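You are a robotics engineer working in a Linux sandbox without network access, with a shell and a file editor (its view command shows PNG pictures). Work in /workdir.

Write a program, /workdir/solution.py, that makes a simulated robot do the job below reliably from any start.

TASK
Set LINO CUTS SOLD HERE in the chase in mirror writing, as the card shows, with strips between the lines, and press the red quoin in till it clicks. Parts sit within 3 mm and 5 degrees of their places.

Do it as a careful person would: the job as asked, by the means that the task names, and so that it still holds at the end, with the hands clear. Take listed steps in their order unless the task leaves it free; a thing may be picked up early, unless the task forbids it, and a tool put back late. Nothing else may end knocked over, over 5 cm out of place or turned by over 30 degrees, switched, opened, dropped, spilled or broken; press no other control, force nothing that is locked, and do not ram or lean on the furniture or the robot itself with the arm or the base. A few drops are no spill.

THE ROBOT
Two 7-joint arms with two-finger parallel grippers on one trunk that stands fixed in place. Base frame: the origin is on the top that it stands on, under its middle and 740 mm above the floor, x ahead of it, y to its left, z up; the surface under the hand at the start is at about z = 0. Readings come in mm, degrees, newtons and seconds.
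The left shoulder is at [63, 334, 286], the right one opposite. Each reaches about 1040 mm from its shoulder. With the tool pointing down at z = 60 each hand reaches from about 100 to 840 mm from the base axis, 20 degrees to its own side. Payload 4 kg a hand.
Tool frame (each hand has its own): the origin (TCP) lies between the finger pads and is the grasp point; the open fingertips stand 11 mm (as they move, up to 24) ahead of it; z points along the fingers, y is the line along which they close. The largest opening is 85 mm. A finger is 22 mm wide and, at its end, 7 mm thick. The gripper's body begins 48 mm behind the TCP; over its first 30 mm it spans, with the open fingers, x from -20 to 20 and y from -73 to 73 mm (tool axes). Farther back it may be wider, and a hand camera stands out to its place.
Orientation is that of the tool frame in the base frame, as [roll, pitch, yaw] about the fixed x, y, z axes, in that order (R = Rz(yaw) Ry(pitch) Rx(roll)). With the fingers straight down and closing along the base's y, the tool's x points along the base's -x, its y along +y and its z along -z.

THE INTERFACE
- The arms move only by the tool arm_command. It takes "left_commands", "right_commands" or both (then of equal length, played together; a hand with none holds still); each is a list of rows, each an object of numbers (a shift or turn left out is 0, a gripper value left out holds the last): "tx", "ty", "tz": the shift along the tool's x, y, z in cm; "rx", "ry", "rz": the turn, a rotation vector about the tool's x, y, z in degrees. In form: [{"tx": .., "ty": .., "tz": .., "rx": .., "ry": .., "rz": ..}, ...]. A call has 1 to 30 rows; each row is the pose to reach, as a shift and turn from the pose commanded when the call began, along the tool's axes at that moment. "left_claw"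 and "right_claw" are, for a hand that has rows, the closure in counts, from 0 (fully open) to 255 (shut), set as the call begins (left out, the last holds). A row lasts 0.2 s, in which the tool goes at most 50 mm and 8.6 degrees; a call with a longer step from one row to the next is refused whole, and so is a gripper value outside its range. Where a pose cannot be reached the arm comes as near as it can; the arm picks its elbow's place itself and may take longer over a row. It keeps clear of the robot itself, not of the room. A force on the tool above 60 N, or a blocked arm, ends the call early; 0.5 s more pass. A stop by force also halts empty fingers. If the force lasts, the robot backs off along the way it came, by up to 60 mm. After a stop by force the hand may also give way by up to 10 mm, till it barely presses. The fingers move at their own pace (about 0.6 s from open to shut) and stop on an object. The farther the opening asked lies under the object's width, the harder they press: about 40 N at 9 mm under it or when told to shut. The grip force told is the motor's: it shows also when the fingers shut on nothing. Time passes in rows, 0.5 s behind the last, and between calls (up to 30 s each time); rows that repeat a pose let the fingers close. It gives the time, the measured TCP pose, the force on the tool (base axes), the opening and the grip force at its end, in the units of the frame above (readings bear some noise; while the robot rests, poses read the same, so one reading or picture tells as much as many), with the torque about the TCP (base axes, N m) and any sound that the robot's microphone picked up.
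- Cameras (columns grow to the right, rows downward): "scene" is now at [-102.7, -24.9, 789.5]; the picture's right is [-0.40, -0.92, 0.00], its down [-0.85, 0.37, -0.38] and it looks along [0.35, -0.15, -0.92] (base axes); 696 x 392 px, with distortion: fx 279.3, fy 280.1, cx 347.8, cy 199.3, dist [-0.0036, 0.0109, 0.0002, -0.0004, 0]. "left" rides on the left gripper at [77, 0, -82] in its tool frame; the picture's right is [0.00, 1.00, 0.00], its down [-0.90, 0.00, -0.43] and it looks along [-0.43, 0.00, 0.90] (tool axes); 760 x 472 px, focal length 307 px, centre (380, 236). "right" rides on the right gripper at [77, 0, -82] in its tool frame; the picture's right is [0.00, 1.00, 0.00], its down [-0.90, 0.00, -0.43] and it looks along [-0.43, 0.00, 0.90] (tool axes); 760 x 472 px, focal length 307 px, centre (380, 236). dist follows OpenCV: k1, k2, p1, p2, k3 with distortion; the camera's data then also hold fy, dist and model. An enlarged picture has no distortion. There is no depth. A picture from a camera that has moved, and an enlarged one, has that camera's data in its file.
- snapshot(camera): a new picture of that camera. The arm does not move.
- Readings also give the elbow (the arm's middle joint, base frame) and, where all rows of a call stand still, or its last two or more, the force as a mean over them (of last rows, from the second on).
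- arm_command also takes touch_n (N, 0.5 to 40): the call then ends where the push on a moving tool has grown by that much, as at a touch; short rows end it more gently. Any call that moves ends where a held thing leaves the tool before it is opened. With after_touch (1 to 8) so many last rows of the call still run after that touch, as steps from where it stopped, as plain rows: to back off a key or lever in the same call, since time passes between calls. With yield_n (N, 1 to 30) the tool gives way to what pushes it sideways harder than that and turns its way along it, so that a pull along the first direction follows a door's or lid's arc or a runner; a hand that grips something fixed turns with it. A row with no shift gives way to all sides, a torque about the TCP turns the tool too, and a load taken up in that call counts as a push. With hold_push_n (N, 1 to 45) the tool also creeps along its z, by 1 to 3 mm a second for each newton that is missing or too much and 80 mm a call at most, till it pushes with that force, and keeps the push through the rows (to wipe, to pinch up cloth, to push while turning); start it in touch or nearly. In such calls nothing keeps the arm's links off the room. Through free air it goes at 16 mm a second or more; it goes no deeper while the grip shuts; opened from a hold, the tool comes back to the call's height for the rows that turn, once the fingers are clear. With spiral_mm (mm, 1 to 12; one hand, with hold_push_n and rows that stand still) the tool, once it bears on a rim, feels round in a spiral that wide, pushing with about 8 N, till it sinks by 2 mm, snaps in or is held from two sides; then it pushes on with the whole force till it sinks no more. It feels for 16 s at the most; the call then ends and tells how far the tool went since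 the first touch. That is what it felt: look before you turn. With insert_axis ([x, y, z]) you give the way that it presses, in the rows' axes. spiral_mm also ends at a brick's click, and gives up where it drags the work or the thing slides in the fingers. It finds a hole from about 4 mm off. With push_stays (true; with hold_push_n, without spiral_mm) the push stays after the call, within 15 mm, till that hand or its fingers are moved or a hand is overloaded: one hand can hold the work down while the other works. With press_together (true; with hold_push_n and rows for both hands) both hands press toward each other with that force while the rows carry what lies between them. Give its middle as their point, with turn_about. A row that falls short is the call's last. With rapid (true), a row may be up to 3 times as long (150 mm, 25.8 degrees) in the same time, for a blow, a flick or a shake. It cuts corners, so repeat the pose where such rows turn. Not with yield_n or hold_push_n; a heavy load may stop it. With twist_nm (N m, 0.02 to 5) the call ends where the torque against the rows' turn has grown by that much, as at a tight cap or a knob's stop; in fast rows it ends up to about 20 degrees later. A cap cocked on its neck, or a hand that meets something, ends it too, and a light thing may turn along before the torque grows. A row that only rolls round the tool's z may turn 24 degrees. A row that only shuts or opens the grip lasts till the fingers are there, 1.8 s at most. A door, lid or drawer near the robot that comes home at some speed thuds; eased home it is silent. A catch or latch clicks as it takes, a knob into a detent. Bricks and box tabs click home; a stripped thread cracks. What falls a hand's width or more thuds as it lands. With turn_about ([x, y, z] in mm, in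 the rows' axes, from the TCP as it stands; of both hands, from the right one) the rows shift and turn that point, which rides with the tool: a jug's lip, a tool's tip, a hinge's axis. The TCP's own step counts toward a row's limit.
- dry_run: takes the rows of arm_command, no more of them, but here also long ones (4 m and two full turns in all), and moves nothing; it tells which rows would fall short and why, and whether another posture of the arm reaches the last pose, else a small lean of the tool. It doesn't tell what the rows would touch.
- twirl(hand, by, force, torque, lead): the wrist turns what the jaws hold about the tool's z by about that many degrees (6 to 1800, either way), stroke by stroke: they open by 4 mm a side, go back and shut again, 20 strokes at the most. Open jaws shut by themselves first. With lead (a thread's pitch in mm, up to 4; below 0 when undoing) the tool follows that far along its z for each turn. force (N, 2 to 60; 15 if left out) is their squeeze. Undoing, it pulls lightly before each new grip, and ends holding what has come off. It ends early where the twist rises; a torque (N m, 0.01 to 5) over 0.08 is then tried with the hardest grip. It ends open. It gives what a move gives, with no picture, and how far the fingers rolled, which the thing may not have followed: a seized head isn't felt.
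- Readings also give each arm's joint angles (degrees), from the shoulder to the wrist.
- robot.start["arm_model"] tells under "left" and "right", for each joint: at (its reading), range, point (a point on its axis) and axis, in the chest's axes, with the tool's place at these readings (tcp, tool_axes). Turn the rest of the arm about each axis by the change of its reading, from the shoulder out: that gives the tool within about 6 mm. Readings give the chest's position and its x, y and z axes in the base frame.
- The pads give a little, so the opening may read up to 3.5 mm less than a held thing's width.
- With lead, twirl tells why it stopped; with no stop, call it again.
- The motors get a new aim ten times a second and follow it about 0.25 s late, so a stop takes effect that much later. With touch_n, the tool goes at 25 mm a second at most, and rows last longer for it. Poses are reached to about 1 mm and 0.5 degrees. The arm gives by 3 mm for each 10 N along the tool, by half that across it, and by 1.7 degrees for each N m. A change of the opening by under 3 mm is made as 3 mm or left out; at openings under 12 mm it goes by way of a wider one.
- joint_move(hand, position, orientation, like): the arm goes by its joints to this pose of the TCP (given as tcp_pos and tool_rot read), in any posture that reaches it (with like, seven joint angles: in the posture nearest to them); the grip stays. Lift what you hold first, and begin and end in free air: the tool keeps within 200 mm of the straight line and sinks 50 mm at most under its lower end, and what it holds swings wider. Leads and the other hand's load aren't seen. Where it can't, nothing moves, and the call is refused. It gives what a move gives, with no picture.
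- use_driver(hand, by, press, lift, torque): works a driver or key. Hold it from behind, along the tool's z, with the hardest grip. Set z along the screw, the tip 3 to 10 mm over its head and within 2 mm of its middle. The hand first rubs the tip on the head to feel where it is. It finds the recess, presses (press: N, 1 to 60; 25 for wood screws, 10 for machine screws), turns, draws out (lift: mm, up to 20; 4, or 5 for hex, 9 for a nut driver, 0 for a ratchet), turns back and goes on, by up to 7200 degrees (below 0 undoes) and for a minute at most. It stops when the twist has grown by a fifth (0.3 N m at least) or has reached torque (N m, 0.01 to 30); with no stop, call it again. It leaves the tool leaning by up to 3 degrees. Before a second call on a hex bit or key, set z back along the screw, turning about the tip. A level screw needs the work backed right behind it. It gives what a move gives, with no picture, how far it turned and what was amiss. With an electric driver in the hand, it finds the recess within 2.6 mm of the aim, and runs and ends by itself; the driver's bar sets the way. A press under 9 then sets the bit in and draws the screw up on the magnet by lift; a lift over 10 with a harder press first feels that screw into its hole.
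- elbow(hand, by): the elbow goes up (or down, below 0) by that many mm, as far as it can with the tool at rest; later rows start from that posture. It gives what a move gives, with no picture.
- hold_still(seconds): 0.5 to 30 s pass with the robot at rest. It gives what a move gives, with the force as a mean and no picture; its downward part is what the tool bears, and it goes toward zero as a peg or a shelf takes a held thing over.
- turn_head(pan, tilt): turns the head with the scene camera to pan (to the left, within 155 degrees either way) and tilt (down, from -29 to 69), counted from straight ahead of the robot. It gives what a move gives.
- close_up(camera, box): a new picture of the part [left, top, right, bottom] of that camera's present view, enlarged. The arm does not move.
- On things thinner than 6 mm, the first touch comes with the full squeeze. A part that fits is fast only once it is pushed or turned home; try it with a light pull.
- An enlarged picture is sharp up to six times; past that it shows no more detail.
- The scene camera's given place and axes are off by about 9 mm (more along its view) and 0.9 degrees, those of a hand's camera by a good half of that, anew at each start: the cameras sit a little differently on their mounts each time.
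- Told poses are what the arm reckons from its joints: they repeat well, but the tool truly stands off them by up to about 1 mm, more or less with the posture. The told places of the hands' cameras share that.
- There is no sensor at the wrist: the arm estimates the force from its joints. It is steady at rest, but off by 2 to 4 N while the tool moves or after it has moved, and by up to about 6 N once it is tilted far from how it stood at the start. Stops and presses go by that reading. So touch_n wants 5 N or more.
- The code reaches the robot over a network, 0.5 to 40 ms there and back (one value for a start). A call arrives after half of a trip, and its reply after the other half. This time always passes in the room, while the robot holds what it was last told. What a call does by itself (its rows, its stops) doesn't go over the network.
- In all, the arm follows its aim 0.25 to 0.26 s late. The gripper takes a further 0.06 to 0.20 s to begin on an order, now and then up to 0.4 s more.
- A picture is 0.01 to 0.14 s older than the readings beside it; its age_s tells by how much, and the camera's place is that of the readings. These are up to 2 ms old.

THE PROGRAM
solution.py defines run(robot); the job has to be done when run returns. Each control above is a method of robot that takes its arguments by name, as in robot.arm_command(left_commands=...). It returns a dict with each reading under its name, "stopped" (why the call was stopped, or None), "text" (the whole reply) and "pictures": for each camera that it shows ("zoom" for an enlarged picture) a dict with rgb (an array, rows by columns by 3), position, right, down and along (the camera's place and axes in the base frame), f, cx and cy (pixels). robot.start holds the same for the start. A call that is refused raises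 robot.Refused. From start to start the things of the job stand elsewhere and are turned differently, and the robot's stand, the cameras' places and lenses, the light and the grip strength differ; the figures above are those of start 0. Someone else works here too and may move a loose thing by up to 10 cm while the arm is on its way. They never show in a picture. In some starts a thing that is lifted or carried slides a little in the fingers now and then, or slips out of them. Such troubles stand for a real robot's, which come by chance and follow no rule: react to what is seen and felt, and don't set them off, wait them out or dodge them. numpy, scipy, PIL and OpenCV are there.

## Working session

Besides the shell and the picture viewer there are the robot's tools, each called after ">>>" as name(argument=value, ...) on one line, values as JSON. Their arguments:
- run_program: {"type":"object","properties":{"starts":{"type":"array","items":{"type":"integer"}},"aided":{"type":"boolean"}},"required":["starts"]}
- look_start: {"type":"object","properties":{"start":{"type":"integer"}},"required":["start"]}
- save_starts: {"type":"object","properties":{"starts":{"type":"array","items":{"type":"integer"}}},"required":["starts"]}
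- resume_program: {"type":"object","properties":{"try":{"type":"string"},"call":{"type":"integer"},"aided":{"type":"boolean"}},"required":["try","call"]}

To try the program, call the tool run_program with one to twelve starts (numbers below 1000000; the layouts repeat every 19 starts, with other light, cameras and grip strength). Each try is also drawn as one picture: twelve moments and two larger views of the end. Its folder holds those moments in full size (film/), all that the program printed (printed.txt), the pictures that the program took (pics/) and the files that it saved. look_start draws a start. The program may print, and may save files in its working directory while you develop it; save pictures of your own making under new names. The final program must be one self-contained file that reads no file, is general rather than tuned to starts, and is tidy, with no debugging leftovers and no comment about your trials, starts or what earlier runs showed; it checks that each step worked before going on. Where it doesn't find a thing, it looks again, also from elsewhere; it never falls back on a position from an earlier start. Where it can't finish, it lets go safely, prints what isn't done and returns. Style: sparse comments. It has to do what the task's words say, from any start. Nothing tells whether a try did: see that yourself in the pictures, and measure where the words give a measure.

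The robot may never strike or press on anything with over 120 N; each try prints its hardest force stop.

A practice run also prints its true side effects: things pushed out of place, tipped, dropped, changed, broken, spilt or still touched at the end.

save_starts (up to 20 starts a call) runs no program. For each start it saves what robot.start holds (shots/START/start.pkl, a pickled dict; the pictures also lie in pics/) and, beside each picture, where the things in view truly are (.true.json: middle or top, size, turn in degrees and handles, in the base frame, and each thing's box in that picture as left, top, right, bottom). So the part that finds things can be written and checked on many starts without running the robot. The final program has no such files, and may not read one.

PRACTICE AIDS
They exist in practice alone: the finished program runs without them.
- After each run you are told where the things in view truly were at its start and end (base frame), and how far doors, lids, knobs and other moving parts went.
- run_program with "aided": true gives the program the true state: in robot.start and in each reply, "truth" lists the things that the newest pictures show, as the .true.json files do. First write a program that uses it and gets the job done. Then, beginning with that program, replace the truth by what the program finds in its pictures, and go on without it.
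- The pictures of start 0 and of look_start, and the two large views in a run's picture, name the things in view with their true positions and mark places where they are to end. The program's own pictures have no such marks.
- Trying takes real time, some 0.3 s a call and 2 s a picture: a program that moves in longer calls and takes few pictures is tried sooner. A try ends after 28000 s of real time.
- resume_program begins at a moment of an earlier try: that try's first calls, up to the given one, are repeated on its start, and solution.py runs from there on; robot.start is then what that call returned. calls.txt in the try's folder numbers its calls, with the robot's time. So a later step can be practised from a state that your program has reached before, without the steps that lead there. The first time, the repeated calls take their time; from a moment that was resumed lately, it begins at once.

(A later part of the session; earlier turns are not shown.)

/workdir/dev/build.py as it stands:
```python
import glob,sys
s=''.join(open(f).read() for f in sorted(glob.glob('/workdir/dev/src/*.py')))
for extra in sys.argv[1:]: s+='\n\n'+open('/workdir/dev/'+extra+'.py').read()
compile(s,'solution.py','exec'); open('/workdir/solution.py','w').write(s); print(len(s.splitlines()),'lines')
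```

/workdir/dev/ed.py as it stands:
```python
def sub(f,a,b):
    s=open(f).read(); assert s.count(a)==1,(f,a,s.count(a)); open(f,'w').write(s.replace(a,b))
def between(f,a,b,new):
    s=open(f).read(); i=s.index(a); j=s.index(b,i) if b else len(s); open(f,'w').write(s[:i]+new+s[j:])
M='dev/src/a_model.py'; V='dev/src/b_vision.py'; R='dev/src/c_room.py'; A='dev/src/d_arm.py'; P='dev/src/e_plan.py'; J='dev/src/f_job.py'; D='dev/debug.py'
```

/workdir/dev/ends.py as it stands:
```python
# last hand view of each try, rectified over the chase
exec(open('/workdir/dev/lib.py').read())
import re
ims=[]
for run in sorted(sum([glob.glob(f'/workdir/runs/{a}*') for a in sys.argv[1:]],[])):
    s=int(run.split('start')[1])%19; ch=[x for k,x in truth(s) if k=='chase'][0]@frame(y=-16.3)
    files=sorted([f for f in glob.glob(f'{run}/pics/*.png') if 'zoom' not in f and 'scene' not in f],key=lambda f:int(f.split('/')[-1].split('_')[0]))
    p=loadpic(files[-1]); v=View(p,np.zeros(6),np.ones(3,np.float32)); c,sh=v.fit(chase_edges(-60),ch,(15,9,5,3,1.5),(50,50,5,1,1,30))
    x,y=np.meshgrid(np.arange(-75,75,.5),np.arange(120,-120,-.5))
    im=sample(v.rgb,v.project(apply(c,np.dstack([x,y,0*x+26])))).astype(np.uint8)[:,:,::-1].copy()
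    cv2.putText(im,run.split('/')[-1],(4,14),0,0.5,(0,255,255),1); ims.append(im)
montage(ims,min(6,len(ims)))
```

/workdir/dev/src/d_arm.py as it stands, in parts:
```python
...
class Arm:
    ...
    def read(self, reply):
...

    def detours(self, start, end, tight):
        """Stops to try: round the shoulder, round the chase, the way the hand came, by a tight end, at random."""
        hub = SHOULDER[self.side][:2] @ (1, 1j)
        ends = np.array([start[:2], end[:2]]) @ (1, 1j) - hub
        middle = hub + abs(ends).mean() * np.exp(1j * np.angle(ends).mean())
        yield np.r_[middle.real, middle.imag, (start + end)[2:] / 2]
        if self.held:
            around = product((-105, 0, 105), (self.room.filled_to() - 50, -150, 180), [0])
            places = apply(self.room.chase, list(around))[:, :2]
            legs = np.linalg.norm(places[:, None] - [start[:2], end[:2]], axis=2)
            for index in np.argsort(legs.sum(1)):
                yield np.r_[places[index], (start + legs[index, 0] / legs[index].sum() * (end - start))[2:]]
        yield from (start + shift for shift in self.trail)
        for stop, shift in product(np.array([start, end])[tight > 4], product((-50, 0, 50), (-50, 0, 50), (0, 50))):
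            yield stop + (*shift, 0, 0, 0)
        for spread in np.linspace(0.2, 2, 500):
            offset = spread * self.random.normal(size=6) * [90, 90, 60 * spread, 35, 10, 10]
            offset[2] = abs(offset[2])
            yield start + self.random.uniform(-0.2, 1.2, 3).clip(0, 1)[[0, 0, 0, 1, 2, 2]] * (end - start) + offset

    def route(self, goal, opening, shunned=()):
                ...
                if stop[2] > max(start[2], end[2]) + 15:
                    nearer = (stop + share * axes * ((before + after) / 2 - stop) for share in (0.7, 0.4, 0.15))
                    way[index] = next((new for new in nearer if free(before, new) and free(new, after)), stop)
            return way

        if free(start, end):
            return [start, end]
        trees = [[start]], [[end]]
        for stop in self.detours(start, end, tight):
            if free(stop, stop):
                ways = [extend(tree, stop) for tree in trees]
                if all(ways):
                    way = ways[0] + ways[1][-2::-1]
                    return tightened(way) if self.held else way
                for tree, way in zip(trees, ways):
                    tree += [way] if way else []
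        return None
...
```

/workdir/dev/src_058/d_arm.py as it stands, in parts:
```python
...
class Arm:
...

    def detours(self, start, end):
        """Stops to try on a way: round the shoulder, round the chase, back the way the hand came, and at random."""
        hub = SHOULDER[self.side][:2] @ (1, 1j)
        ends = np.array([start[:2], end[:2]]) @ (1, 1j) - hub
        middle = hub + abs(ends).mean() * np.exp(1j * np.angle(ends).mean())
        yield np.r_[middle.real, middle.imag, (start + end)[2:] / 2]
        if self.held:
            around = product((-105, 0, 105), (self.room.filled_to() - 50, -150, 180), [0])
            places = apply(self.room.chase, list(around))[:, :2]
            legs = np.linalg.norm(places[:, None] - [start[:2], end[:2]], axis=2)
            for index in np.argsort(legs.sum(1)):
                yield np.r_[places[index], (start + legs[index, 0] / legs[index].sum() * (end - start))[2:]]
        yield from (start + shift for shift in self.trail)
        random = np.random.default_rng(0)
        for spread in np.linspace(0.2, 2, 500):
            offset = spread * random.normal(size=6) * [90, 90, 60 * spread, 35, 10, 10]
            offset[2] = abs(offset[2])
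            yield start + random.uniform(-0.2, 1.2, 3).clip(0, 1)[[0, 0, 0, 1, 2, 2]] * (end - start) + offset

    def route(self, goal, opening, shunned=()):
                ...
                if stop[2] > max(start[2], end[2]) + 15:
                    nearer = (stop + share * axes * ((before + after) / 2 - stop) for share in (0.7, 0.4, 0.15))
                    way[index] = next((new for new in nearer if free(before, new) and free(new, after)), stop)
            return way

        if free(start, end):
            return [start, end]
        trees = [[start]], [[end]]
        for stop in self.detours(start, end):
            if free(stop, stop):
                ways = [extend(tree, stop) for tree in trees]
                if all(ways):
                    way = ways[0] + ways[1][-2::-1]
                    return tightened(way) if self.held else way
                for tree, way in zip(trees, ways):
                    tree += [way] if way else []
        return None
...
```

```bash
cd /workdir; cat > /tmp/e.py <<'E'
exec(open('/workdir/dev/ed.py').read())
sub(A,'''    def detours(self, start, end, tight):
        """Stops to try: round the shoulder, round the chase, the way the hand came, by a tight end, at random."""
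''','''    def detours(self, start, end):
        """Stops to try on a way: round the shoulder, round the chase, back the way the hand came, and at random."""
''')
between(A,'        for stop, shift in product(np.array([start, end])','        for spread in np.linspace','')
sub(A,'for stop in self.detours(start, end, tight):','for stop in self.detours(start, end):')
E
python3 /tmp/e.py; diff dev/src_058 dev/src; python3 dev/build.py debug; python3 dev/ends.py 058
```

```text
diff dev/src_058/d_arm.py dev/src/d_arm.py
43a44
>         self.random = np.random.default_rng(0)
185d185
<         random = np.random.default_rng(0)
187c187
<             offset = spread * random.normal(size=6) * [90, 90, 60 * spread, 35, 10, 10]
---
>             offset = spread * self.random.normal(size=6) * [90, 90, 60 * spread, 35, 10, 10]
189c189
<             yield start + random.uniform(-0.2, 1.2, 3).clip(0, 1)[[0, 0, 0, 1, 2, 2]] * (end - start) + offset
---
>             yield start + self.random.uniform(-0.2, 1.2, 3).clip(0, 1)[[0, 0, 0, 1, 2, 2]] * (end - start) + offset
213c213
<             return (self.squeeze(poses, hand) <= np.maximum(tight - away / 5, 0).max(1) + 1).all()
---
>             return (self.squeeze(poses, hand) <= np.maximum(tight - away / 10, 0).max(1) + 2).all()
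2188 lines
```

View /workdir/pics/a.png

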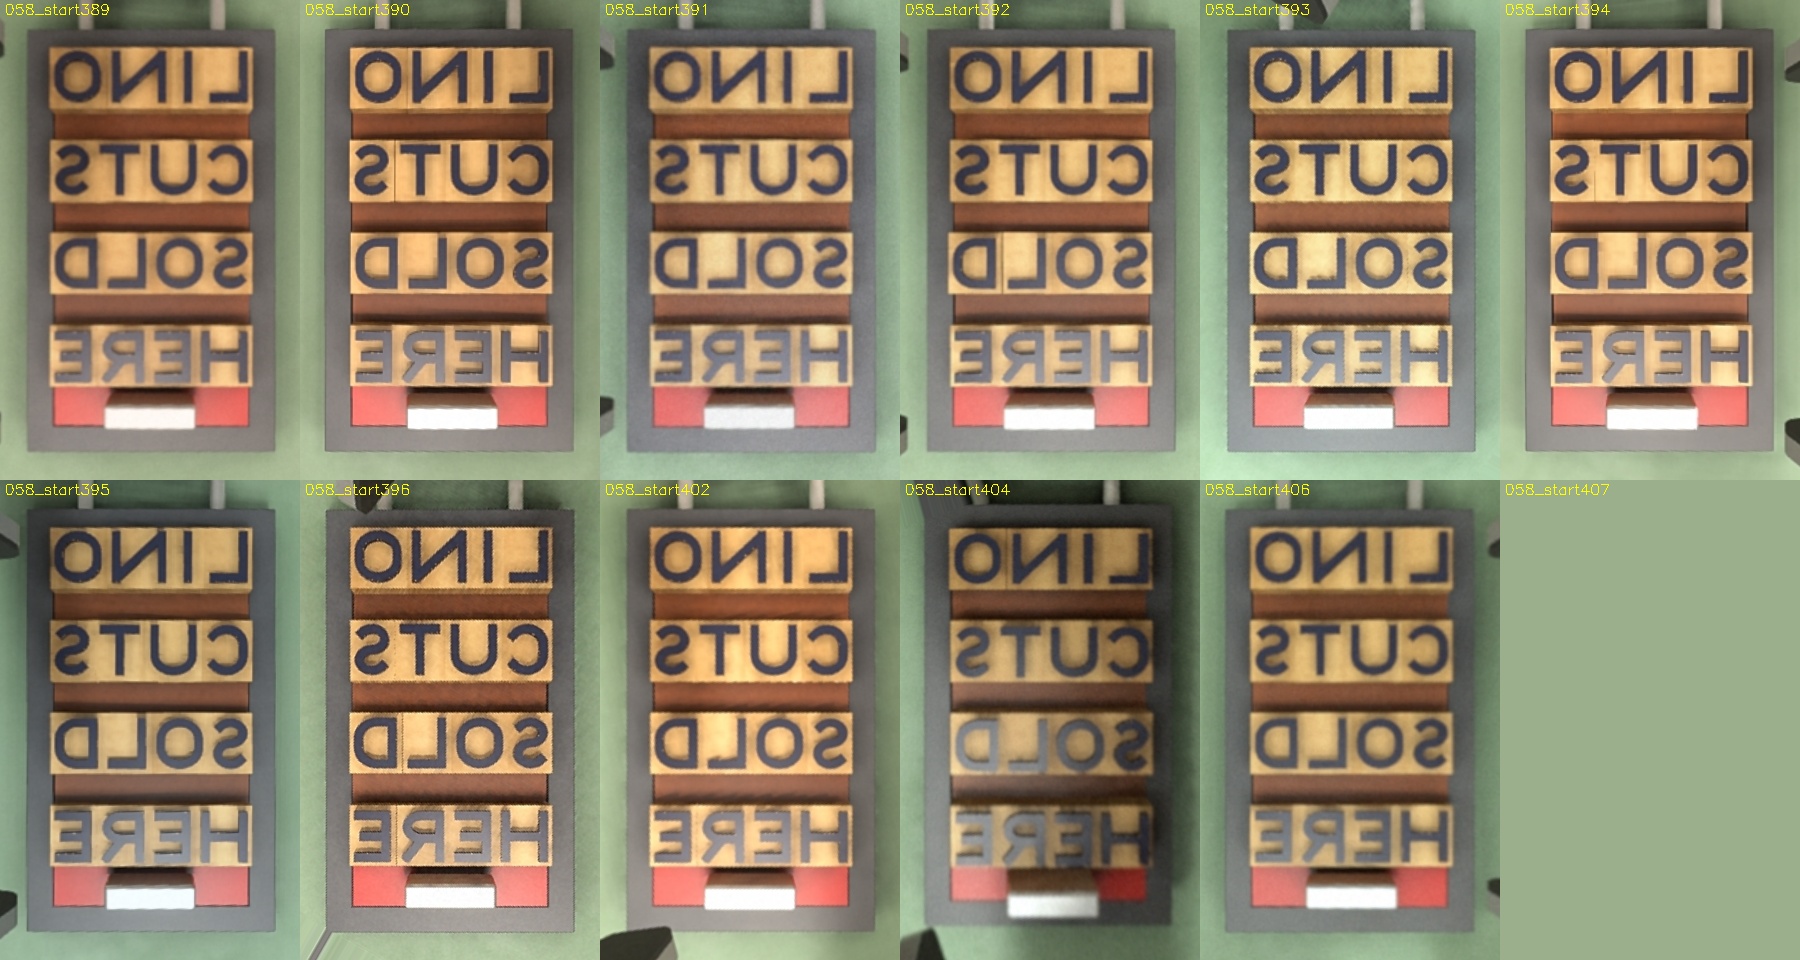

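>>> run_program(starts=[426,445,464,483,398,397,421,423,414,403,399,400])

```text
start 426: the program ran to its end; ended at 1265 s after 698 calls; force stops 0; side effects: none; picture: runs/059_start426/film.png
truly, at the start (base frame, mm): type chase middle [300.0, -138.0, 9.0], turned -88.0 degrees; letter i block middle [545.0, -381.0, 12.0], turned 59.0 degrees; letter n block middle [159.0, 141.0, 12.0], turned 72.0 degrees; letter o block middle [499.0, -328.0, 12.0], turned -75.0 degrees; spacing strip middle [414.0, 2.0, 6.0], turned -94.0 degrees; letter c block middle [140.0, 41.0, 12.0], turned 157.0 degrees; letter u block middle [357.0, -13.0, 12.0], turned 77.0 degrees; letter t block middle [189.0, -435.0, 12.0], turned 53.0 degrees; letter s block middle [334.0, 277.0, 12.0], turned -144.0 degrees; spacing strip middle [409.0, 138.0, 6.0], turned -80.0 degrees; letter s block middle [200.0, -254.0, 12.0], turned 92.0 degrees; letter o block middle [75.0, -232.0, 12.0], turned 12.0 degrees; letter l block middle [443.0, -297.0, 12.0], turned 91.0 degrees; letter d block middle [368.0, -371.0, 12.0], turned 24.0 degrees; spacing strip middle [260.0, -358.0, 6.0], turned -76.0 degrees; letter h block middle [313.0, -253.0, 12.0], turned 137.0 degrees
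truly, at the end (base frame, mm): type chase middle [300.0, -138.0, 9.0], turned -88.0 degrees; letter l block middle [272.0, -127.0, 18.0], turned -88.0 degrees; letter i block middle [365.0, -154.0, 18.0], turned -88.0 degrees; letter n block middle [364.0, -130.0, 18.0], turned -88.0 degrees; letter o block middle [364.0, -100.0, 18.0], turned 92.0 degrees; spacing strip middle [342.0, -137.0, 12.0], turned 92.0 degrees; letter c block middle [320.0, -175.0, 18.0], turned -88.0 degrees; letter u block middle [319.0, -149.0, 18.0], turned -88.0 degrees; letter t block middle [318.0, -122.0, 18.0], turned -88.0 degrees; letter s block middle [274.0, -178.0, 18.0], turned -88.0 degrees; spacing strip middle [296.0, -138.0, 12.0], turned 92.0 degrees; letter s block middle [318.0, -99.0, 18.0], turned 92.0 degrees; letter o block middle [273.0, -153.0, 18.0], turned -88.0 degrees; letter l block middle [366.0, -174.0, 18.0], turned -88.0 degrees; letter d block middle [272.0, -102.0, 18.0], turned -88.0 degrees; spacing strip middle [250.0, -140.0, 12.0], turned -88.0 degrees
Done: the lines are set and the quoin has clicked in.
calls 698, 1218 s

start 445: the program ran to its end; ended at 1508 s after 838 calls; force stops 0; side effects: none; picture: runs/059_start445/film.png
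truly, at the start (base frame, mm): type chase middle [300.0, -138.0, 9.0], turned -88.0 degrees; letter i block middle [545.0, -381.0, 12.0], turned 59.0 degrees; letter n block middle [159.0, 141.0, 12.0], turned 72.0 degrees; letter o block middle [499.0, -328.0, 12.0], turned -75.0 degrees; spacing strip middle [414.0, 2.0, 6.0], turned -94.0 degrees; letter c block middle [140.0, 41.0, 12.0], turned 157.0 degrees; letter u block middle [357.0, -13.0, 12.0], turned 77.0 degrees; letter t block middle [189.0, -435.0, 12.0], turned 53.0 degrees; letter s block middle [334.0, 277.0, 12.0], turned -144.0 degrees; spacing strip middle [409.0, 138.0, 6.0], turned -80.0 degrees; letter s block middle [200.0, -254.0, 12.0], turned 92.0 degrees; letter o block middle [75.0, -232.0, 12.0], turned 12.0 degrees; letter l block middle [443.0, -297.0, 12.0], turned 91.0 degrees; letter d block middle [368.0, -371.0, 12.0], turned 24.0 degrees; spacing strip middle [260.0, -358.0, 6.0], turned -76.0 degrees; letter h block middle [313.0, -253.0, 12.0], turned 137.0 degrees
truly, at the end (base frame, mm): type chase middle [300.0, -138.0, 9.0], turned -88.0 degrees; letter l block middle [272.0, -127.0, 18.0], turned -88.0 degrees; letter i block middle [365.0, -154.0, 18.0], turned -88.0 degrees; letter n block middle [364.0, -130.0, 18.0], turned -88.0 degrees; letter o block middle [364.0, -100.0, 18.0], turned 92.0 degrees; spacing strip middle [342.0, -137.0, 12.0], turned 92.0 degrees; letter c block middle [320.0, -175.0, 18.0], turned -88.0 degrees; letter u block middle [319.0, -149.0, 18.0], turned -88.0 degrees; letter t block middle [318.0, -122.0, 18.0], turned -88.0 degrees; letter s block middle [274.0, -178.0, 18.0], turned -88.0 degrees; spacing strip middle [296.0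, -138.0, 12.0], turned 92.0 degrees; letter s block middle [318.0, -99.0, 18.0], turned 92.0 degrees; letter o block middle [273.0, -153.0, 18.0], turned -88.0 degrees; letter l block middle [366.0, -174.0, 18.0], turned -88.0 degrees; letter d block middle [272.0, -102.0, 18.0], turned -88.0 degrees; spacing strip middle [250.0, -139.0, 12.0], turned -88.0 degrees
Trying again: the U slipped out of the fingers.
Trying again: the O slipped out of the fingers.
Trying again: the R slipped out of the fingers.
Done: the lines are set and the quoin has clicked in.
calls 838, 1408 s

start 464: the program ran to its end; ended at 1269 s after 726 calls; force stops 0; side effects: none; picture: runs/059_start464/film.png
truly, at the start (base frame, mm): type chase middle [300.0, -138.0, 9.0], turned -88.0 degrees; letter i block middle [545.0, -381.0, 12.0], turned 59.0 degrees; letter n block middle [159.0, 141.0, 12.0], turned 72.0 degrees; letter o block middle [499.0, -328.0, 12.0], turned -75.0 degrees; spacing strip middle [414.0, 2.0, 6.0], turned -94.0 degrees; letter c block middle [140.0, 41.0, 12.0], turned 157.0 degrees; letter u block middle [357.0, -13.0, 12.0], turned 77.0 degrees; letter t block middle [189.0, -435.0, 12.0], turned 53.0 degrees; letter s block middle [334.0, 277.0, 12.0], turned -144.0 degrees; spacing strip middle [409.0, 138.0, 6.0], turned -80.0 degrees; letter s block middle [200.0, -254.0, 12.0], turned 92.0 degrees; letter o block middle [75.0, -232.0, 12.0], turned 12.0 degrees; letter l block middle [443.0, -297.0, 12.0], turned 91.0 degrees; letter d block middle [368.0, -371.0, 12.0], turned 24.0 degrees; spacing strip middle [260.0, -358.0, 6.0], turned -76.0 degrees; letter h block middle [313.0, -253.0, 12.0], turned 137.0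 degrees
truly, at the end (base frame, mm): type chase middle [300.0, -138.0, 9.0], turned -88.0 degrees; letter l block middle [272.0, -127.0, 18.0], turned -88.0 degrees; letter i block middle [365.0, -154.0, 18.0], turned -88.0 degrees; letter n block middle [364.0, -130.0, 18.0], turned -88.0 degrees; letter o block middle [364.0, -100.0, 18.0], turned 92.0 degrees; spacing strip middle [342.0, -137.0, 12.0], turned 92.0 degrees; letter c block middle [320.0, -175.0, 18.0], turned -88.0 degrees; letter u block middle [319.0, -149.0, 18.0], turned -88.0 degrees; letter t block middle [318.0, -122.0, 18.0], turned -88.0 degrees; letter s block middle [274.0, -178.0, 18.0], turned -88.0 degrees; spacing strip middle [296.0, -138.0, 12.0], turned 92.0 degrees; letter s block middle [318.0, -99.0, 18.0], turned 92.0 degrees; letter o block middle [273.0, -153.0, 18.0], turned -88.0 degrees; letter l block middle [366.0, -174.0, 18.0], turned -88.0 degrees; letter d block middle [272.0, -102.0, 18.0], turned -88.0 degrees; spacing strip middle [250.0, -140.0, 12.0], turned -88.0 degrees
Done: the lines are set and the quoin has clicked in.
calls 726, 1241 s

start 483: the program ran to its end; ended at 1286 s after 710 calls; force stops 0; side effects: none; picture: runs/059_start483/film.png
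truly, at the start (base frame, mm): type chase middle [300.0, -138.0, 9.0], turned -88.0 degrees; letter i block middle [545.0, -381.0, 12.0], turned 59.0 degrees; letter n block middle [159.0, 141.0, 12.0], turned 72.0 degrees; letter o block middle [499.0, -328.0, 12.0], turned -75.0 degrees; spacing strip middle [414.0, 2.0, 6.0], turned -94.0 degrees; letter c block middle [140.0, 41.0, 12.0], turned 157.0 degrees; letter u block middle [357.0, -13.0, 12.0], turned 77.0 degrees; letter t block middle [189.0, -435.0, 12.0], turned 53.0 degrees; letter s block middle [334.0, 277.0, 12.0], turned -144.0 degrees; spacing strip middle [409.0, 138.0, 6.0], turned -80.0 degrees; letter s block middle [200.0, -254.0, 12.0], turned 92.0 degrees; letter o block middle [75.0, -232.0, 12.0], turned 12.0 degrees; letter l block middle [443.0, -297.0, 12.0], turned 92.0 degrees; letter d block middle [368.0, -371.0, 12.0], turned 24.0 degrees; spacing strip middle [261.0, -358.0, 6.0], turned -76.0 degrees; letter h block middle [313.0, -252.0, 12.0], turned 137.0 degrees
truly, at the end (base frame, mm): type chase middle [300.0, -138.0, 9.0], turned -88.0 degrees; letter l block middle [272.0, -127.0, 18.0], turned -88.0 degrees; letter i block middle [365.0, -154.0, 18.0], turned 92.0 degrees; letter n block middle [364.0, -130.0, 18.0], turned 92.0 degrees; letter o block middle [364.0, -100.0, 18.0], turned 92.0 degrees; spacing strip middle [342.0, -137.0, 12.0], turned 92.0 degrees; letter c block middle [320.0, -175.0, 18.0], turned -88.0 degrees; letter u block middle [319.0, -149.0, 18.0], turned -88.0 degrees; letter t block middle [318.0, -122.0, 18.0], turned -88.0 degrees; letter s block middle [274.0, -178.0, 18.0], turned -88.0 degrees; spacing strip middle [296.0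, -138.0, 12.0], turned 92.0 degrees; letter s block middle [318.0, -99.0, 18.0], turned 92.0 degrees; letter o block middle [273.0, -153.0, 18.0], turned -88.0 degrees; letter l block middle [366.0, -174.0, 18.0], turned -88.0 degrees; letter d block middle [272.0, -101.0, 18.0], turned -88.0 degrees; spacing strip middle [250.0, -139.0, 12.0], turned -88.0 degrees
Done: the lines are set and the quoin has clicked in.
calls 710, 1248 s

start 398: the program ran to its end; ended at 1316 s after 823 calls; force stops 0; side effects: none; picture: runs/059_start398/film.png
truly, at the start (base frame, mm): type chase middle [300.0, -41.0, 9.0], turned -54.0 degrees; letter l block middle [304.0, -367.0, 12.0], turned 47.0 degrees; letter i block middle [508.0, -237.0, 12.0], turned 117.0 degrees; letter n block middle [108.0, -170.0, 12.0], turned -142.0 degrees; letter o block middle [392.0, -455.0, 12.0], turned 97.0 degrees; spacing strip middle [223.0, 96.0, 6.0], turned -45.0 degrees; letter c block middle [80.0, -44.0, 12.0], turned -56.0 degrees; letter u block middle [180.0, 51.0, 12.0], turned -132.0 degrees; letter t block middle [483.0, -78.0, 12.0], turned 82.0 degrees; letter s block middle [107.0, 91.0, 12.0], turned -49.0 degrees; spacing strip middle [179.0, 214.0, 6.0], turned -134.0 degrees; letter s block middle [14.0, 113.0, 12.0], turned -101.0 degrees; letter o block middle [607.0, -175.0, 12.0], turned 57.0 degrees; letter l block middle [342.0, -234.0, 12.0], turned -28.0 degrees; letter d block middle [354.0, -298.0, 12.0], turned 136.0 degrees; spacing strip middle [464.0, -156.0, 6.0], turned -39.0 degrees
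truly, at the end (base frame, mm): type chase middle [300.0, -41.0, 9.0], turned -54.0 degrees; letter l block middle [271.0, -48.0, 18.0], turned -54.0 degrees; letter i block middle [363.0, -18.0, 18.0], turned -54.0 degrees; letter n block middle [349.0, 1.0, 18.0], turned 126.0 degrees; letter o block middle [286.0, -69.0, 18.0], turned -54.0 degrees; spacing strip middle [296.0, -44.0, 12.0], turned 126.0 degrees; letter c block middle [337.0, -61.0, 18.0], turned -54.0 degrees; letter u block middle [322.0, -39.0, 18.0], turned -54.0 degrees; letter t block middle [306.0, -18.0, 18.0], turned -54.0 degrees; letter s block middle [293.0, 1.0, 18.0], turned 126.0 degrees; spacing strip middle [259.0, -71.0, 12.0], turned 126.0 degrees; letter s block middle [301.0, -89.0, 18.0], turned 126.0 degrees; letter o block middle [332.0, 26.0, 18.0], turned -54.0 degrees; letter l block middle [375.0, -34.0, 18.0], turned -54.0 degrees; letter d block middle [256.0, -27.0, 18.0], turned -54.0 degrees; spacing strip middle [334.0, -17.0, 12.0], turned 126.0 degrees
Trying again: the right hand finds no free way.
Done: the lines are set and the quoin has clicked in.
calls 823, 1316 s

start 397: the program ran to its end; ended at 1278 s after 729 calls; force stops 0; side effects: none; picture: runs/059_start397/film.png
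truly, at the start (base frame, mm): type chase middle [500.0, 16.0, 9.0], turned 0.0 degrees; letter l block middle [734.0, 116.0, 12.0], turned 24.0 degrees; letter i block middle [816.0, -104.0, 12.0], turned 167.0 degrees; letter n block middle [237.0, 188.0, 12.0], turned -61.0 degrees; letter o block middle [628.0, -135.0, 12.0], turned -157.0 degrees; spacing strip middle [363.0, 97.0, 6.0], turned 10.0 degrees; letter c block middle [322.0, -243.0, 12.0], turned 109.0 degrees; letter u block middle [156.0, -78.0, 12.0], turned -80.0 degrees; letter t block middle [933.0, -63.0, 12.0], turned 95.0 degrees; letter s block middle [252.0, 111.0, 12.0], turned 151.0 degrees; spacing strip middle [246.0, -26.0, 6.0], turned -69.0 degrees; letter s block middle [507.0, -205.0, 12.0], turned 21.0 degrees; letter o block middle [681.0, -36.0, 12.0], turned -80.0 degrees; letter l block middle [344.0, -161.0, 12.0], turned 46.0 degrees; letter d block middle [747.0, -63.0, 12.0], turned -102.0 degrees; spacing strip middle [630.0, 58.0, 6.0], turned -31.0 degrees
truly, at the end (base frame, mm): type chase middle [500.0, 16.0, 9.0], turned 0.0 degrees; letter l block middle [489.0, -11.0, 18.0], turned 0.0 degrees; letter i block middle [519.0, 81.0, 18.0], turned 0.0 degrees; letter n block middle [495.0, 81.0, 18.0], turned -180.0 degrees; letter o block middle [464.0, 81.0, 18.0], turned -180.0 degrees; spacing strip middle [501.0, 58.0, 12.0], turned 0.0 degrees; letter c block middle [538.0, 35.0, 18.0], turned 0.0 degrees; letter u block middle [512.0, 35.0, 18.0], turned 0.0 degrees; letter t block middle [485.0, 35.0, 18.0], turned 0.0 degrees; letter s block middle [540.0, -11.0, 18.0], turned 0.0 degrees; spacing strip middle [501.0, 12.0, 12.0], turned -180.0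 degrees; letter s block middle [461.0, 35.0, 18.0], turned 0.0 degrees; letter o block middle [515.0, -11.0, 18.0], turned -180.0 degrees; letter l block middle [539.0, 81.0, 18.0], turned 0.0 degrees; letter d block middle [464.0, -11.0, 18.0], turned 0.0 degrees; spacing strip middle [501.0, -34.0, 12.0], turned -180.0 degrees
Trying again: the E slipped out of the fingers.
Done: the lines are set and the quoin has clicked in.
calls 729, 1214 s

start 421: the program ran to its end; ended at 1306 s after 651 calls; force stops 0; side effects: none; picture: runs/059_start421/film.png
truly, at the start (base frame, mm): type chase middle [329.0, -248.0, 9.0], turned -90.0 degrees; letter n block middle [147.0, -66.0, 12.0], turned 152.0 degrees; letter o block middle [435.0, -381.0, 12.0], turned -89.0 degrees; spacing strip middle [420.0, -92.0, 6.0], turned 97.0 degrees; letter c block middle [331.0, -117.0, 12.0], turned 22.0 degrees; letter u block middle [176.0, 75.0, 12.0], turned -164.0 degrees; letter t block middle [88.0, -618.0, 12.0], turned 79.0 degrees; letter s block middle [186.0, 6.0, 12.0], turned -165.0 degrees; spacing strip middle [376.0, 38.0, 6.0], turned -120.0 degrees; letter s block middle [113.0, -178.0, 12.0], turned -134.0 degrees; letter o block middle [244.0, -430.0, 12.0], turned -86.0 degrees; letter d block middle [347.0, -506.0, 12.0], turned -78.0 degrees; spacing strip middle [287.0, -353.0, 6.0], turned -163.0 degrees; letter h block middle [149.0, -283.0, 12.0], turned -88.0 degrees; letter r block middle [252.0, -82.0, 12.0], turned -62.0 degrees; letter e block middle [459.0, 98.0, 12.0], turned -126.0 degrees
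truly, at the end (base frame, mm): type chase middle [329.0, -248.0, 9.0], turned -90.0 degrees; letter l block middle [301.0, -236.0, 18.0], turned -90.0 degrees; letter i block middle [393.0, -266.0, 18.0], turned 90.0 degrees; letter n block middle [393.0, -242.0, 18.0], turned -90.0 degrees; letter o block middle [393.0, -212.0, 18.0], turned 90.0 degrees; spacing strip middle [370.0, -248.0, 12.0], turned 90.0 degrees; letter c block middle [348.0, -286.0, 18.0], turned -90.0 degrees; letter u block middle [347.0, -259.0, 18.0], turned -90.0 degrees; letter t block middle [347.0, -233.0, 18.0], turned -90.0 degrees; letter s block middle [347.0, -209.0, 18.0], turned -90.0 degrees; spacing strip middle [324.0, -248.0, 12.0], turned 90.0 degrees; letter s block middle [302.0, -287.0, 18.0], turned 90.0 degrees; letter o block middle [301.0, -262.0, 18.0], turned -90.0 degrees; letter l block middle [394.0, -286.0, 18.0], turned -90.0 degrees; letter d block middle [301.0, -211.0, 18.0], turned -90.0 degrees; spacing strip middle [278.0, -248.0, 12.0], turned 90.0 degrees
Done: the lines are set and the quoin has clicked in.
calls 651, 1317 s

start 423: the program ran to its end; ended at 1295 s after 762 calls; force stops 0; side effects: none; picture: runs/059_start423/film.png
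truly, at the start (base frame, mm): type chase middle [326.0, -312.0, 9.0], turned -94.0 degrees; letter l block middle [245.0, -458.0, 12.0], turned 52.0 degrees; letter n block middle [257.0, -3.0, 12.0], turned 76.0 degrees; letter o block middle [448.0, -457.0, 12.0], turned -44.0 degrees; spacing strip middle [411.0, -139.0, 6.0], turned 52.0 degrees; letter c block middle [115.0, -32.0, 12.0], turned -60.0 degrees; letter u block middle [251.0, -176.0, 12.0], turned 84.0 degrees; letter s block middle [241.0, 69.0, 12.0], turned -89.0 degrees; spacing strip middle [399.0, 43.0, 6.0], turned 132.0 degrees; letter s block middle [347.0, -40.0, 12.0], turned 68.0 degrees; letter o block middle [439.0, -513.0, 12.0], turned 58.0 degrees; letter l block middle [466.0, -587.0, 12.0], turned 79.0 degrees; spacing strip middle [379.0, -451.0, 6.0], turned -85.0 degrees; letter h block middle [315.0, -427.0, 12.0], turned 3.0 degrees; letter e block middle [356.0, -680.0, 12.0], turned 130.0 degrees; letter r block middle [458.0, -48.0, 12.0], turned -166.0 degrees
truly, at the end (base frame, mm): type chase middle [326.0, -313.0, 9.0], turned -94.0 degrees; letter l block middle [388.0, -355.0, 18.0], turned -94.0 degrees; letter i block middle [389.0, -335.0, 18.0], turned -94.0 degrees; letter n block middle [391.0, -311.0, 18.0], turned -94.0 degrees; letter o block middle [448.0, -457.0, 12.0], turned -44.0 degrees; spacing strip middle [322.0, -313.0, 12.0], turned -94.0 degrees; letter c block middle [342.0, -352.0, 18.0], turned -94.0 degrees; letter u block middle [344.0, -325.0, 18.0], turned -94.0 degrees; letter t block middle [345.0, -299.0, 18.0], turned -94.0 degrees; letter s block middle [294.0, -161.0, 11.0], turned 62.0 degrees; spacing strip middle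 [367.0, -316.0, 12.0], turned -94.0 degrees; letter s block middle [347.0, -275.0, 18.0], turned -94.0 degrees; letter o block middle [393.0, -281.0, 18.0], turned -94.0 degrees; letter l block middle [466.0, -587.0, 12.0], turned 79.0 degrees; letter d block middle [309.0, -135.0, 12.0], turned -111.0 degrees; spacing strip middle [379.0, -451.0, 6.0], turned -85.0 degrees
Trying again: the S slipped out of the fingers.
Trying again: the fingers met something on their way down to the S.
Not done: no S was found. Not in place: S, O, L, D, strip, H, E, R, E, quoin.
calls 762, 1244 s

start 414: the program ran to its end; ended at 1429 s after 766 calls; force stops 0; side effects: none; picture: runs/059_start414/film.png
truly, at the start (base frame, mm): type chase middle [340.0, -153.0, 9.0], turned -90.0 degrees; letter i block middle [226.0, -257.0, 12.0], turned -148.0 degrees; letter n block middle [266.0, 2.0, 12.0], turned 138.0 degrees; letter o block middle [248.0, -376.0, 12.0], turned -44.0 degrees; spacing strip middle [361.0, 31.0, 6.0], turned -102.0 degrees; letter c block middle [119.0, -127.0, 12.0], turned 79.0 degrees; letter u block middle [223.0, 61.0, 12.0], turned -102.0 degrees; letter t block middle [444.0, -273.0, 12.0], turned -120.0 degrees; letter s block middle [174.0, 134.0, 12.0], turned 152.0 degrees; spacing strip middle [382.0, 175.0, 6.0], turned 60.0 degrees; letter s block middle [205.0, 257.0, 12.0], turned -124.0 degrees; letter o block middle [331.0, -567.0, 12.0], turned 122.0 degrees; letter l block middle [457.0, -52.0, 12.0], turned -48.0 degrees; letter d block middle [345.0, -263.0, 12.0], turned 19.0 degrees; spacing strip middle [393.0, -289.0, 6.0], turned -93.0 degrees; letter h block middle [442.0, 36.0, 12.0], turned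 80.0 degrees
truly, at the end (base frame, mm): type chase middle [340.0, -154.0, 9.0], turned -90.0 degrees; letter l block middle [312.0, -142.0, 18.0], turned -90.0 degrees; letter i block middle [405.0, -172.0, 18.0], turned -90.0 degrees; letter n block middle [404.0, -148.0, 18.0], turned 90.0 degrees; letter o block middle [313.0, -168.0, 18.0], turned 90.0 degrees; spacing strip middle [382.0, -154.0, 12.0], turned 90.0 degrees; letter c block middle [359.0, -192.0, 18.0], turned -90.0 degrees; letter u block middle [359.0, -165.0, 18.0], turned -90.0 degrees; letter t block middle [358.0, -138.0, 18.0], turned -90.0 degrees; letter s block middle [358.0, -115.0, 18.0], turned -90.0 degrees; spacing strip middle [336.0, -153.0, 12.0], turned -90.0 degrees; letter s block middle [313.0, -193.0, 18.0], turned 90.0 degrees; letter o block middle [404.0, -117.0, 18.0], turned -90.0 degrees; letter l block middle [405.0, -192.0, 18.0], turned -90.0 degrees; letter d block middle [312.0, -117.0, 18.0], turned -90.0 degrees; spacing strip middle [290.0, -154.0, 12.0], turned 90.0 degrees
Trying again: the strip slipped out of the fingers.
Trying again: the O slipped out of the fingers.
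Trying again: the D slipped out of the fingers.
Trying again: the R met something on its way in.
Done: the lines are set and the quoin has clicked in.
calls 766, 1392 s

start 403: the program ran to its end; ended at 1299 s after 703 calls; force stops 0; side effects: none; picture: runs/059_start403/film.png
truly, at the start (base frame, mm): type chase middle [281.0, -199.0, 9.0], turned -84.0 degrees; letter l block middle [275.0, -497.0, 12.0], turned -170.0 degrees; letter i block middle [236.0, -311.0, 12.0], turned -159.0 degrees; letter n block middle [195.0, -55.0, 12.0], turned 144.0 degrees; letter o block middle [412.0, -449.0, 12.0], turned -82.0 degrees; spacing strip middle [376.0, -40.0, 6.0], turned -101.0 degrees; letter c block middle [97.0, -7.0, 12.0], turned 1.0 degrees; letter u block middle [285.0, -82.0, 12.0], turned -117.0 degrees; letter t block middle [425.0, -314.0, 12.0], turned 56.0 degrees; letter s block middle [272.0, 120.0, 12.0], turned 13.0 degrees; spacing strip middle [351.0, 142.0, 6.0], turned -76.0 degrees; letter s block middle [150.0, 171.0, 12.0], turned 81.0 degrees; letter o block middle [380.0, -525.0, 12.0], turned 176.0 degrees; letter l block middle [265.0, -574.0, 12.0], turned 140.0 degrees; letter d block middle [288.0, -341.0, 12.0], turned -129.0 degrees; spacing strip middle [344.0, -344.0, 6.0], turned -81.0 degrees
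truly, at the end (base frame, mm): type chase middle [281.0, -199.0, 9.0], turned -84.0 degrees; letter l block middle [252.0, -190.0, 18.0], turned -84.0 degrees; letter i block middle [347.0, -211.0, 18.0], turned -84.0 degrees; letter n block middle [344.0, -187.0, 18.0], turned -84.0 degrees; letter o block middle [255.0, -216.0, 18.0], turned 96.0 degrees; spacing strip middle [322.0, -196.0, 12.0], turned 96.0 degrees; letter c block middle [303.0, -235.0, 18.0], turned -84.0 degrees; letter u block middle [300.0, -209.0, 18.0], turned -84.0 degrees; letter t block middle [298.0, -182.0, 18.0], turned -84.0 degrees; letter s block middle [295.0, -159.0, 18.0], turned -84.0 degrees; spacing strip middle [276.0, -200.0, 12.0], turned 96.0 degrees; letter s block middle [257.0, -241.0, 18.0], turned -84.0 degrees; letter o block middle [342.0, -157.0, 18.0], turned 96.0 degrees; letter l block middle [349.0, -231.0, 18.0], turned -84.0 degrees; letter d block middle [250.0, -165.0, 18.0], turned -84.0 degrees; spacing strip middle [231.0, -204.0, 12.0], turned 96.0 degrees
Trying again: the L slipped out of the fingers.
Done: the lines are set and the quoin has clicked in.
calls 703, 1231 s

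start 399: the program ran to its end; ended at 1002 s after 536 calls; force stops 0; side effects: none; picture: runs/059_start399/film.png
truly, at the start (base frame, mm): type chase middle [247.0, -77.0, 9.0], turned -95.0 degrees; letter l block middle [176.0, -346.0, 12.0], turned -63.0 degrees; letter i block middle [137.0, -196.0, 12.0], turned 11.0 degrees; letter n block middle [124.0, 182.0, 12.0], turned -32.0 degrees; letter o block middle [290.0, -315.0, 12.0], turned -100.0 degrees; spacing strip middle [322.0, 67.0, 6.0], turned 34.0 degrees; letter c block middle [187.0, 132.0, 12.0], turned -141.0 degrees; letter u block middle [247.0, 195.0, 12.0], turned 163.0 degrees; letter t block middle [353.0, -313.0, 12.0], turned -9.0 degrees; letter s block middle [300.0, 253.0, 12.0], turned -160.0 degrees; spacing strip middle [381.0, 151.0, 6.0], turned -170.0 degrees; letter s block middle [178.0, 75.0, 12.0], turned -136.0 degrees; letter o block middle [488.0, -319.0, 12.0], turned 8.0 degrees; letter l block middle [243.0, -437.0, 12.0], turned 101.0 degrees; letter d block middle [314.0, -370.0, 12.0], turned -176.0 degrees; spacing strip middle [391.0, -228.0, 6.0], turned -62.0 degrees
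truly, at the end (base frame, mm): type chase middle [247.0, -77.0, 9.0], turned -95.0 degrees; letter l block middle [308.0, -121.0, 18.0], turned -95.0 degrees; letter i block middle [309.0, -101.0, 18.0], turned -95.0 degrees; letter n block middle [311.0, -77.0, 18.0], turned 85.0 degrees; letter o block middle [314.0, -47.0, 18.0], turned 85.0 degrees; spacing strip middle [242.0, -77.0, 12.0], turned -95.0 degrees; letter c block middle [262.0, -116.0, 18.0], turned -95.0 degrees; letter u block middle [264.0, -90.0, 18.0], turned -95.0 degrees; letter t block middle [266.0, -63.0, 18.0], turned -95.0 degrees; letter s block middle [216.0, -114.0, 18.0], turned 85.0 degrees; spacing strip middle [196.0, -73.0, 12.0], turned 85.0 degrees; letter s block middle [268.0, -40.0, 18.0], turned 85.0 degrees; letter o block middle [218.0, -89.0, 18.0], turned -95.0 degrees; letter l block middle [220.0, -63.0, 18.0], turned -95.0 degrees; letter d block middle [222.0, -38.0, 18.0], turned -95.0 degrees; spacing strip middle [288.0, -81.0, 12.0], turned -95.0 degrees
Done: the lines are set and the quoin has clicked in.
calls 536, 1031 s

start 400: the program ran to its end; ended at 1067 s after 584 calls; force stops 0; side effects: none; picture: runs/059_start400/film.png
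truly, at the start (base frame, mm): type chase middle [323.0, 96.0, 9.0], turned 91.0 degrees; letter l block middle [227.0, 324.0, 12.0], turned 35.0 degrees; letter i block middle [433.0, -51.0, 12.0], turned -5.0 degrees; letter n block middle [425.0, 336.0, 12.0], turned 13.0 degrees; letter o block middle [212.0, -244.0, 12.0], turned 71.0 degrees; spacing strip middle [347.0, 273.0, 6.0], turned -112.0 degrees; letter c block middle [65.0, 203.0, 12.0], turned 103.0 degrees; letter u block middle [425.0, 419.0, 12.0], turned 140.0 degrees; letter t block middle [160.0, 127.0, 12.0], turned -85.0 degrees; letter s block middle [148.0, 226.0, 12.0], turned 73.0 degrees; spacing strip middle [355.0, 432.0, 6.0], turned -75.0 degrees; letter s block middle [197.0, -3.0, 12.0], turned -165.0 degrees; letter o block middle [145.0, -20.0, 12.0], turned -158.0 degrees; letter l block middle [458.0, -120.0, 12.0], turned -24.0 degrees; letter d block middle [435.0, -210.0, 12.0], turned -37.0 degrees; spacing strip middle [335.0, -63.0, 6.0], turned -100.0 degrees
truly, at the end (base frame, mm): type chase middle [323.0, 96.0, 9.0], turned 91.0 degrees; letter l block middle [258.0, 133.0, 18.0], turned 91.0 degrees; letter i block middle [258.0, 113.0, 18.0], turned -89.0 degrees; letter n block middle [258.0, 89.0, 18.0], turned 91.0 degrees; letter o block middle [259.0, 59.0, 18.0], turned 91.0 degrees; spacing strip middle [327.0, 96.0, 12.0], turned -89.0 degrees; letter c block middle [304.0, 133.0, 18.0], turned 91.0 degrees; letter u block middle [304.0, 107.0, 18.0], turned 91.0 degrees; letter t block middle [305.0, 80.0, 18.0], turned 91.0 degrees; letter s block middle [350.0, 135.0, 18.0], turned 91.0 degrees; spacing strip middle [373.0, 97.0, 12.0], turned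 -89.0 degrees; letter s block middle [305.0, 57.0, 18.0], turned 91.0 degrees; letter o block middle [350.0, 110.0, 18.0], turned -89.0 degrees; letter l block middle [351.0, 84.0, 18.0], turned 91.0 degrees; letter d block middle [351.0, 59.0, 18.0], turned 91.0 degrees; spacing strip middle [281.0, 95.0, 12.0], turned -89.0 degrees
Trying again: the chase is not where it was.
Done: the lines are set and the quoin has clicked in.
calls 584, 1052 s
```

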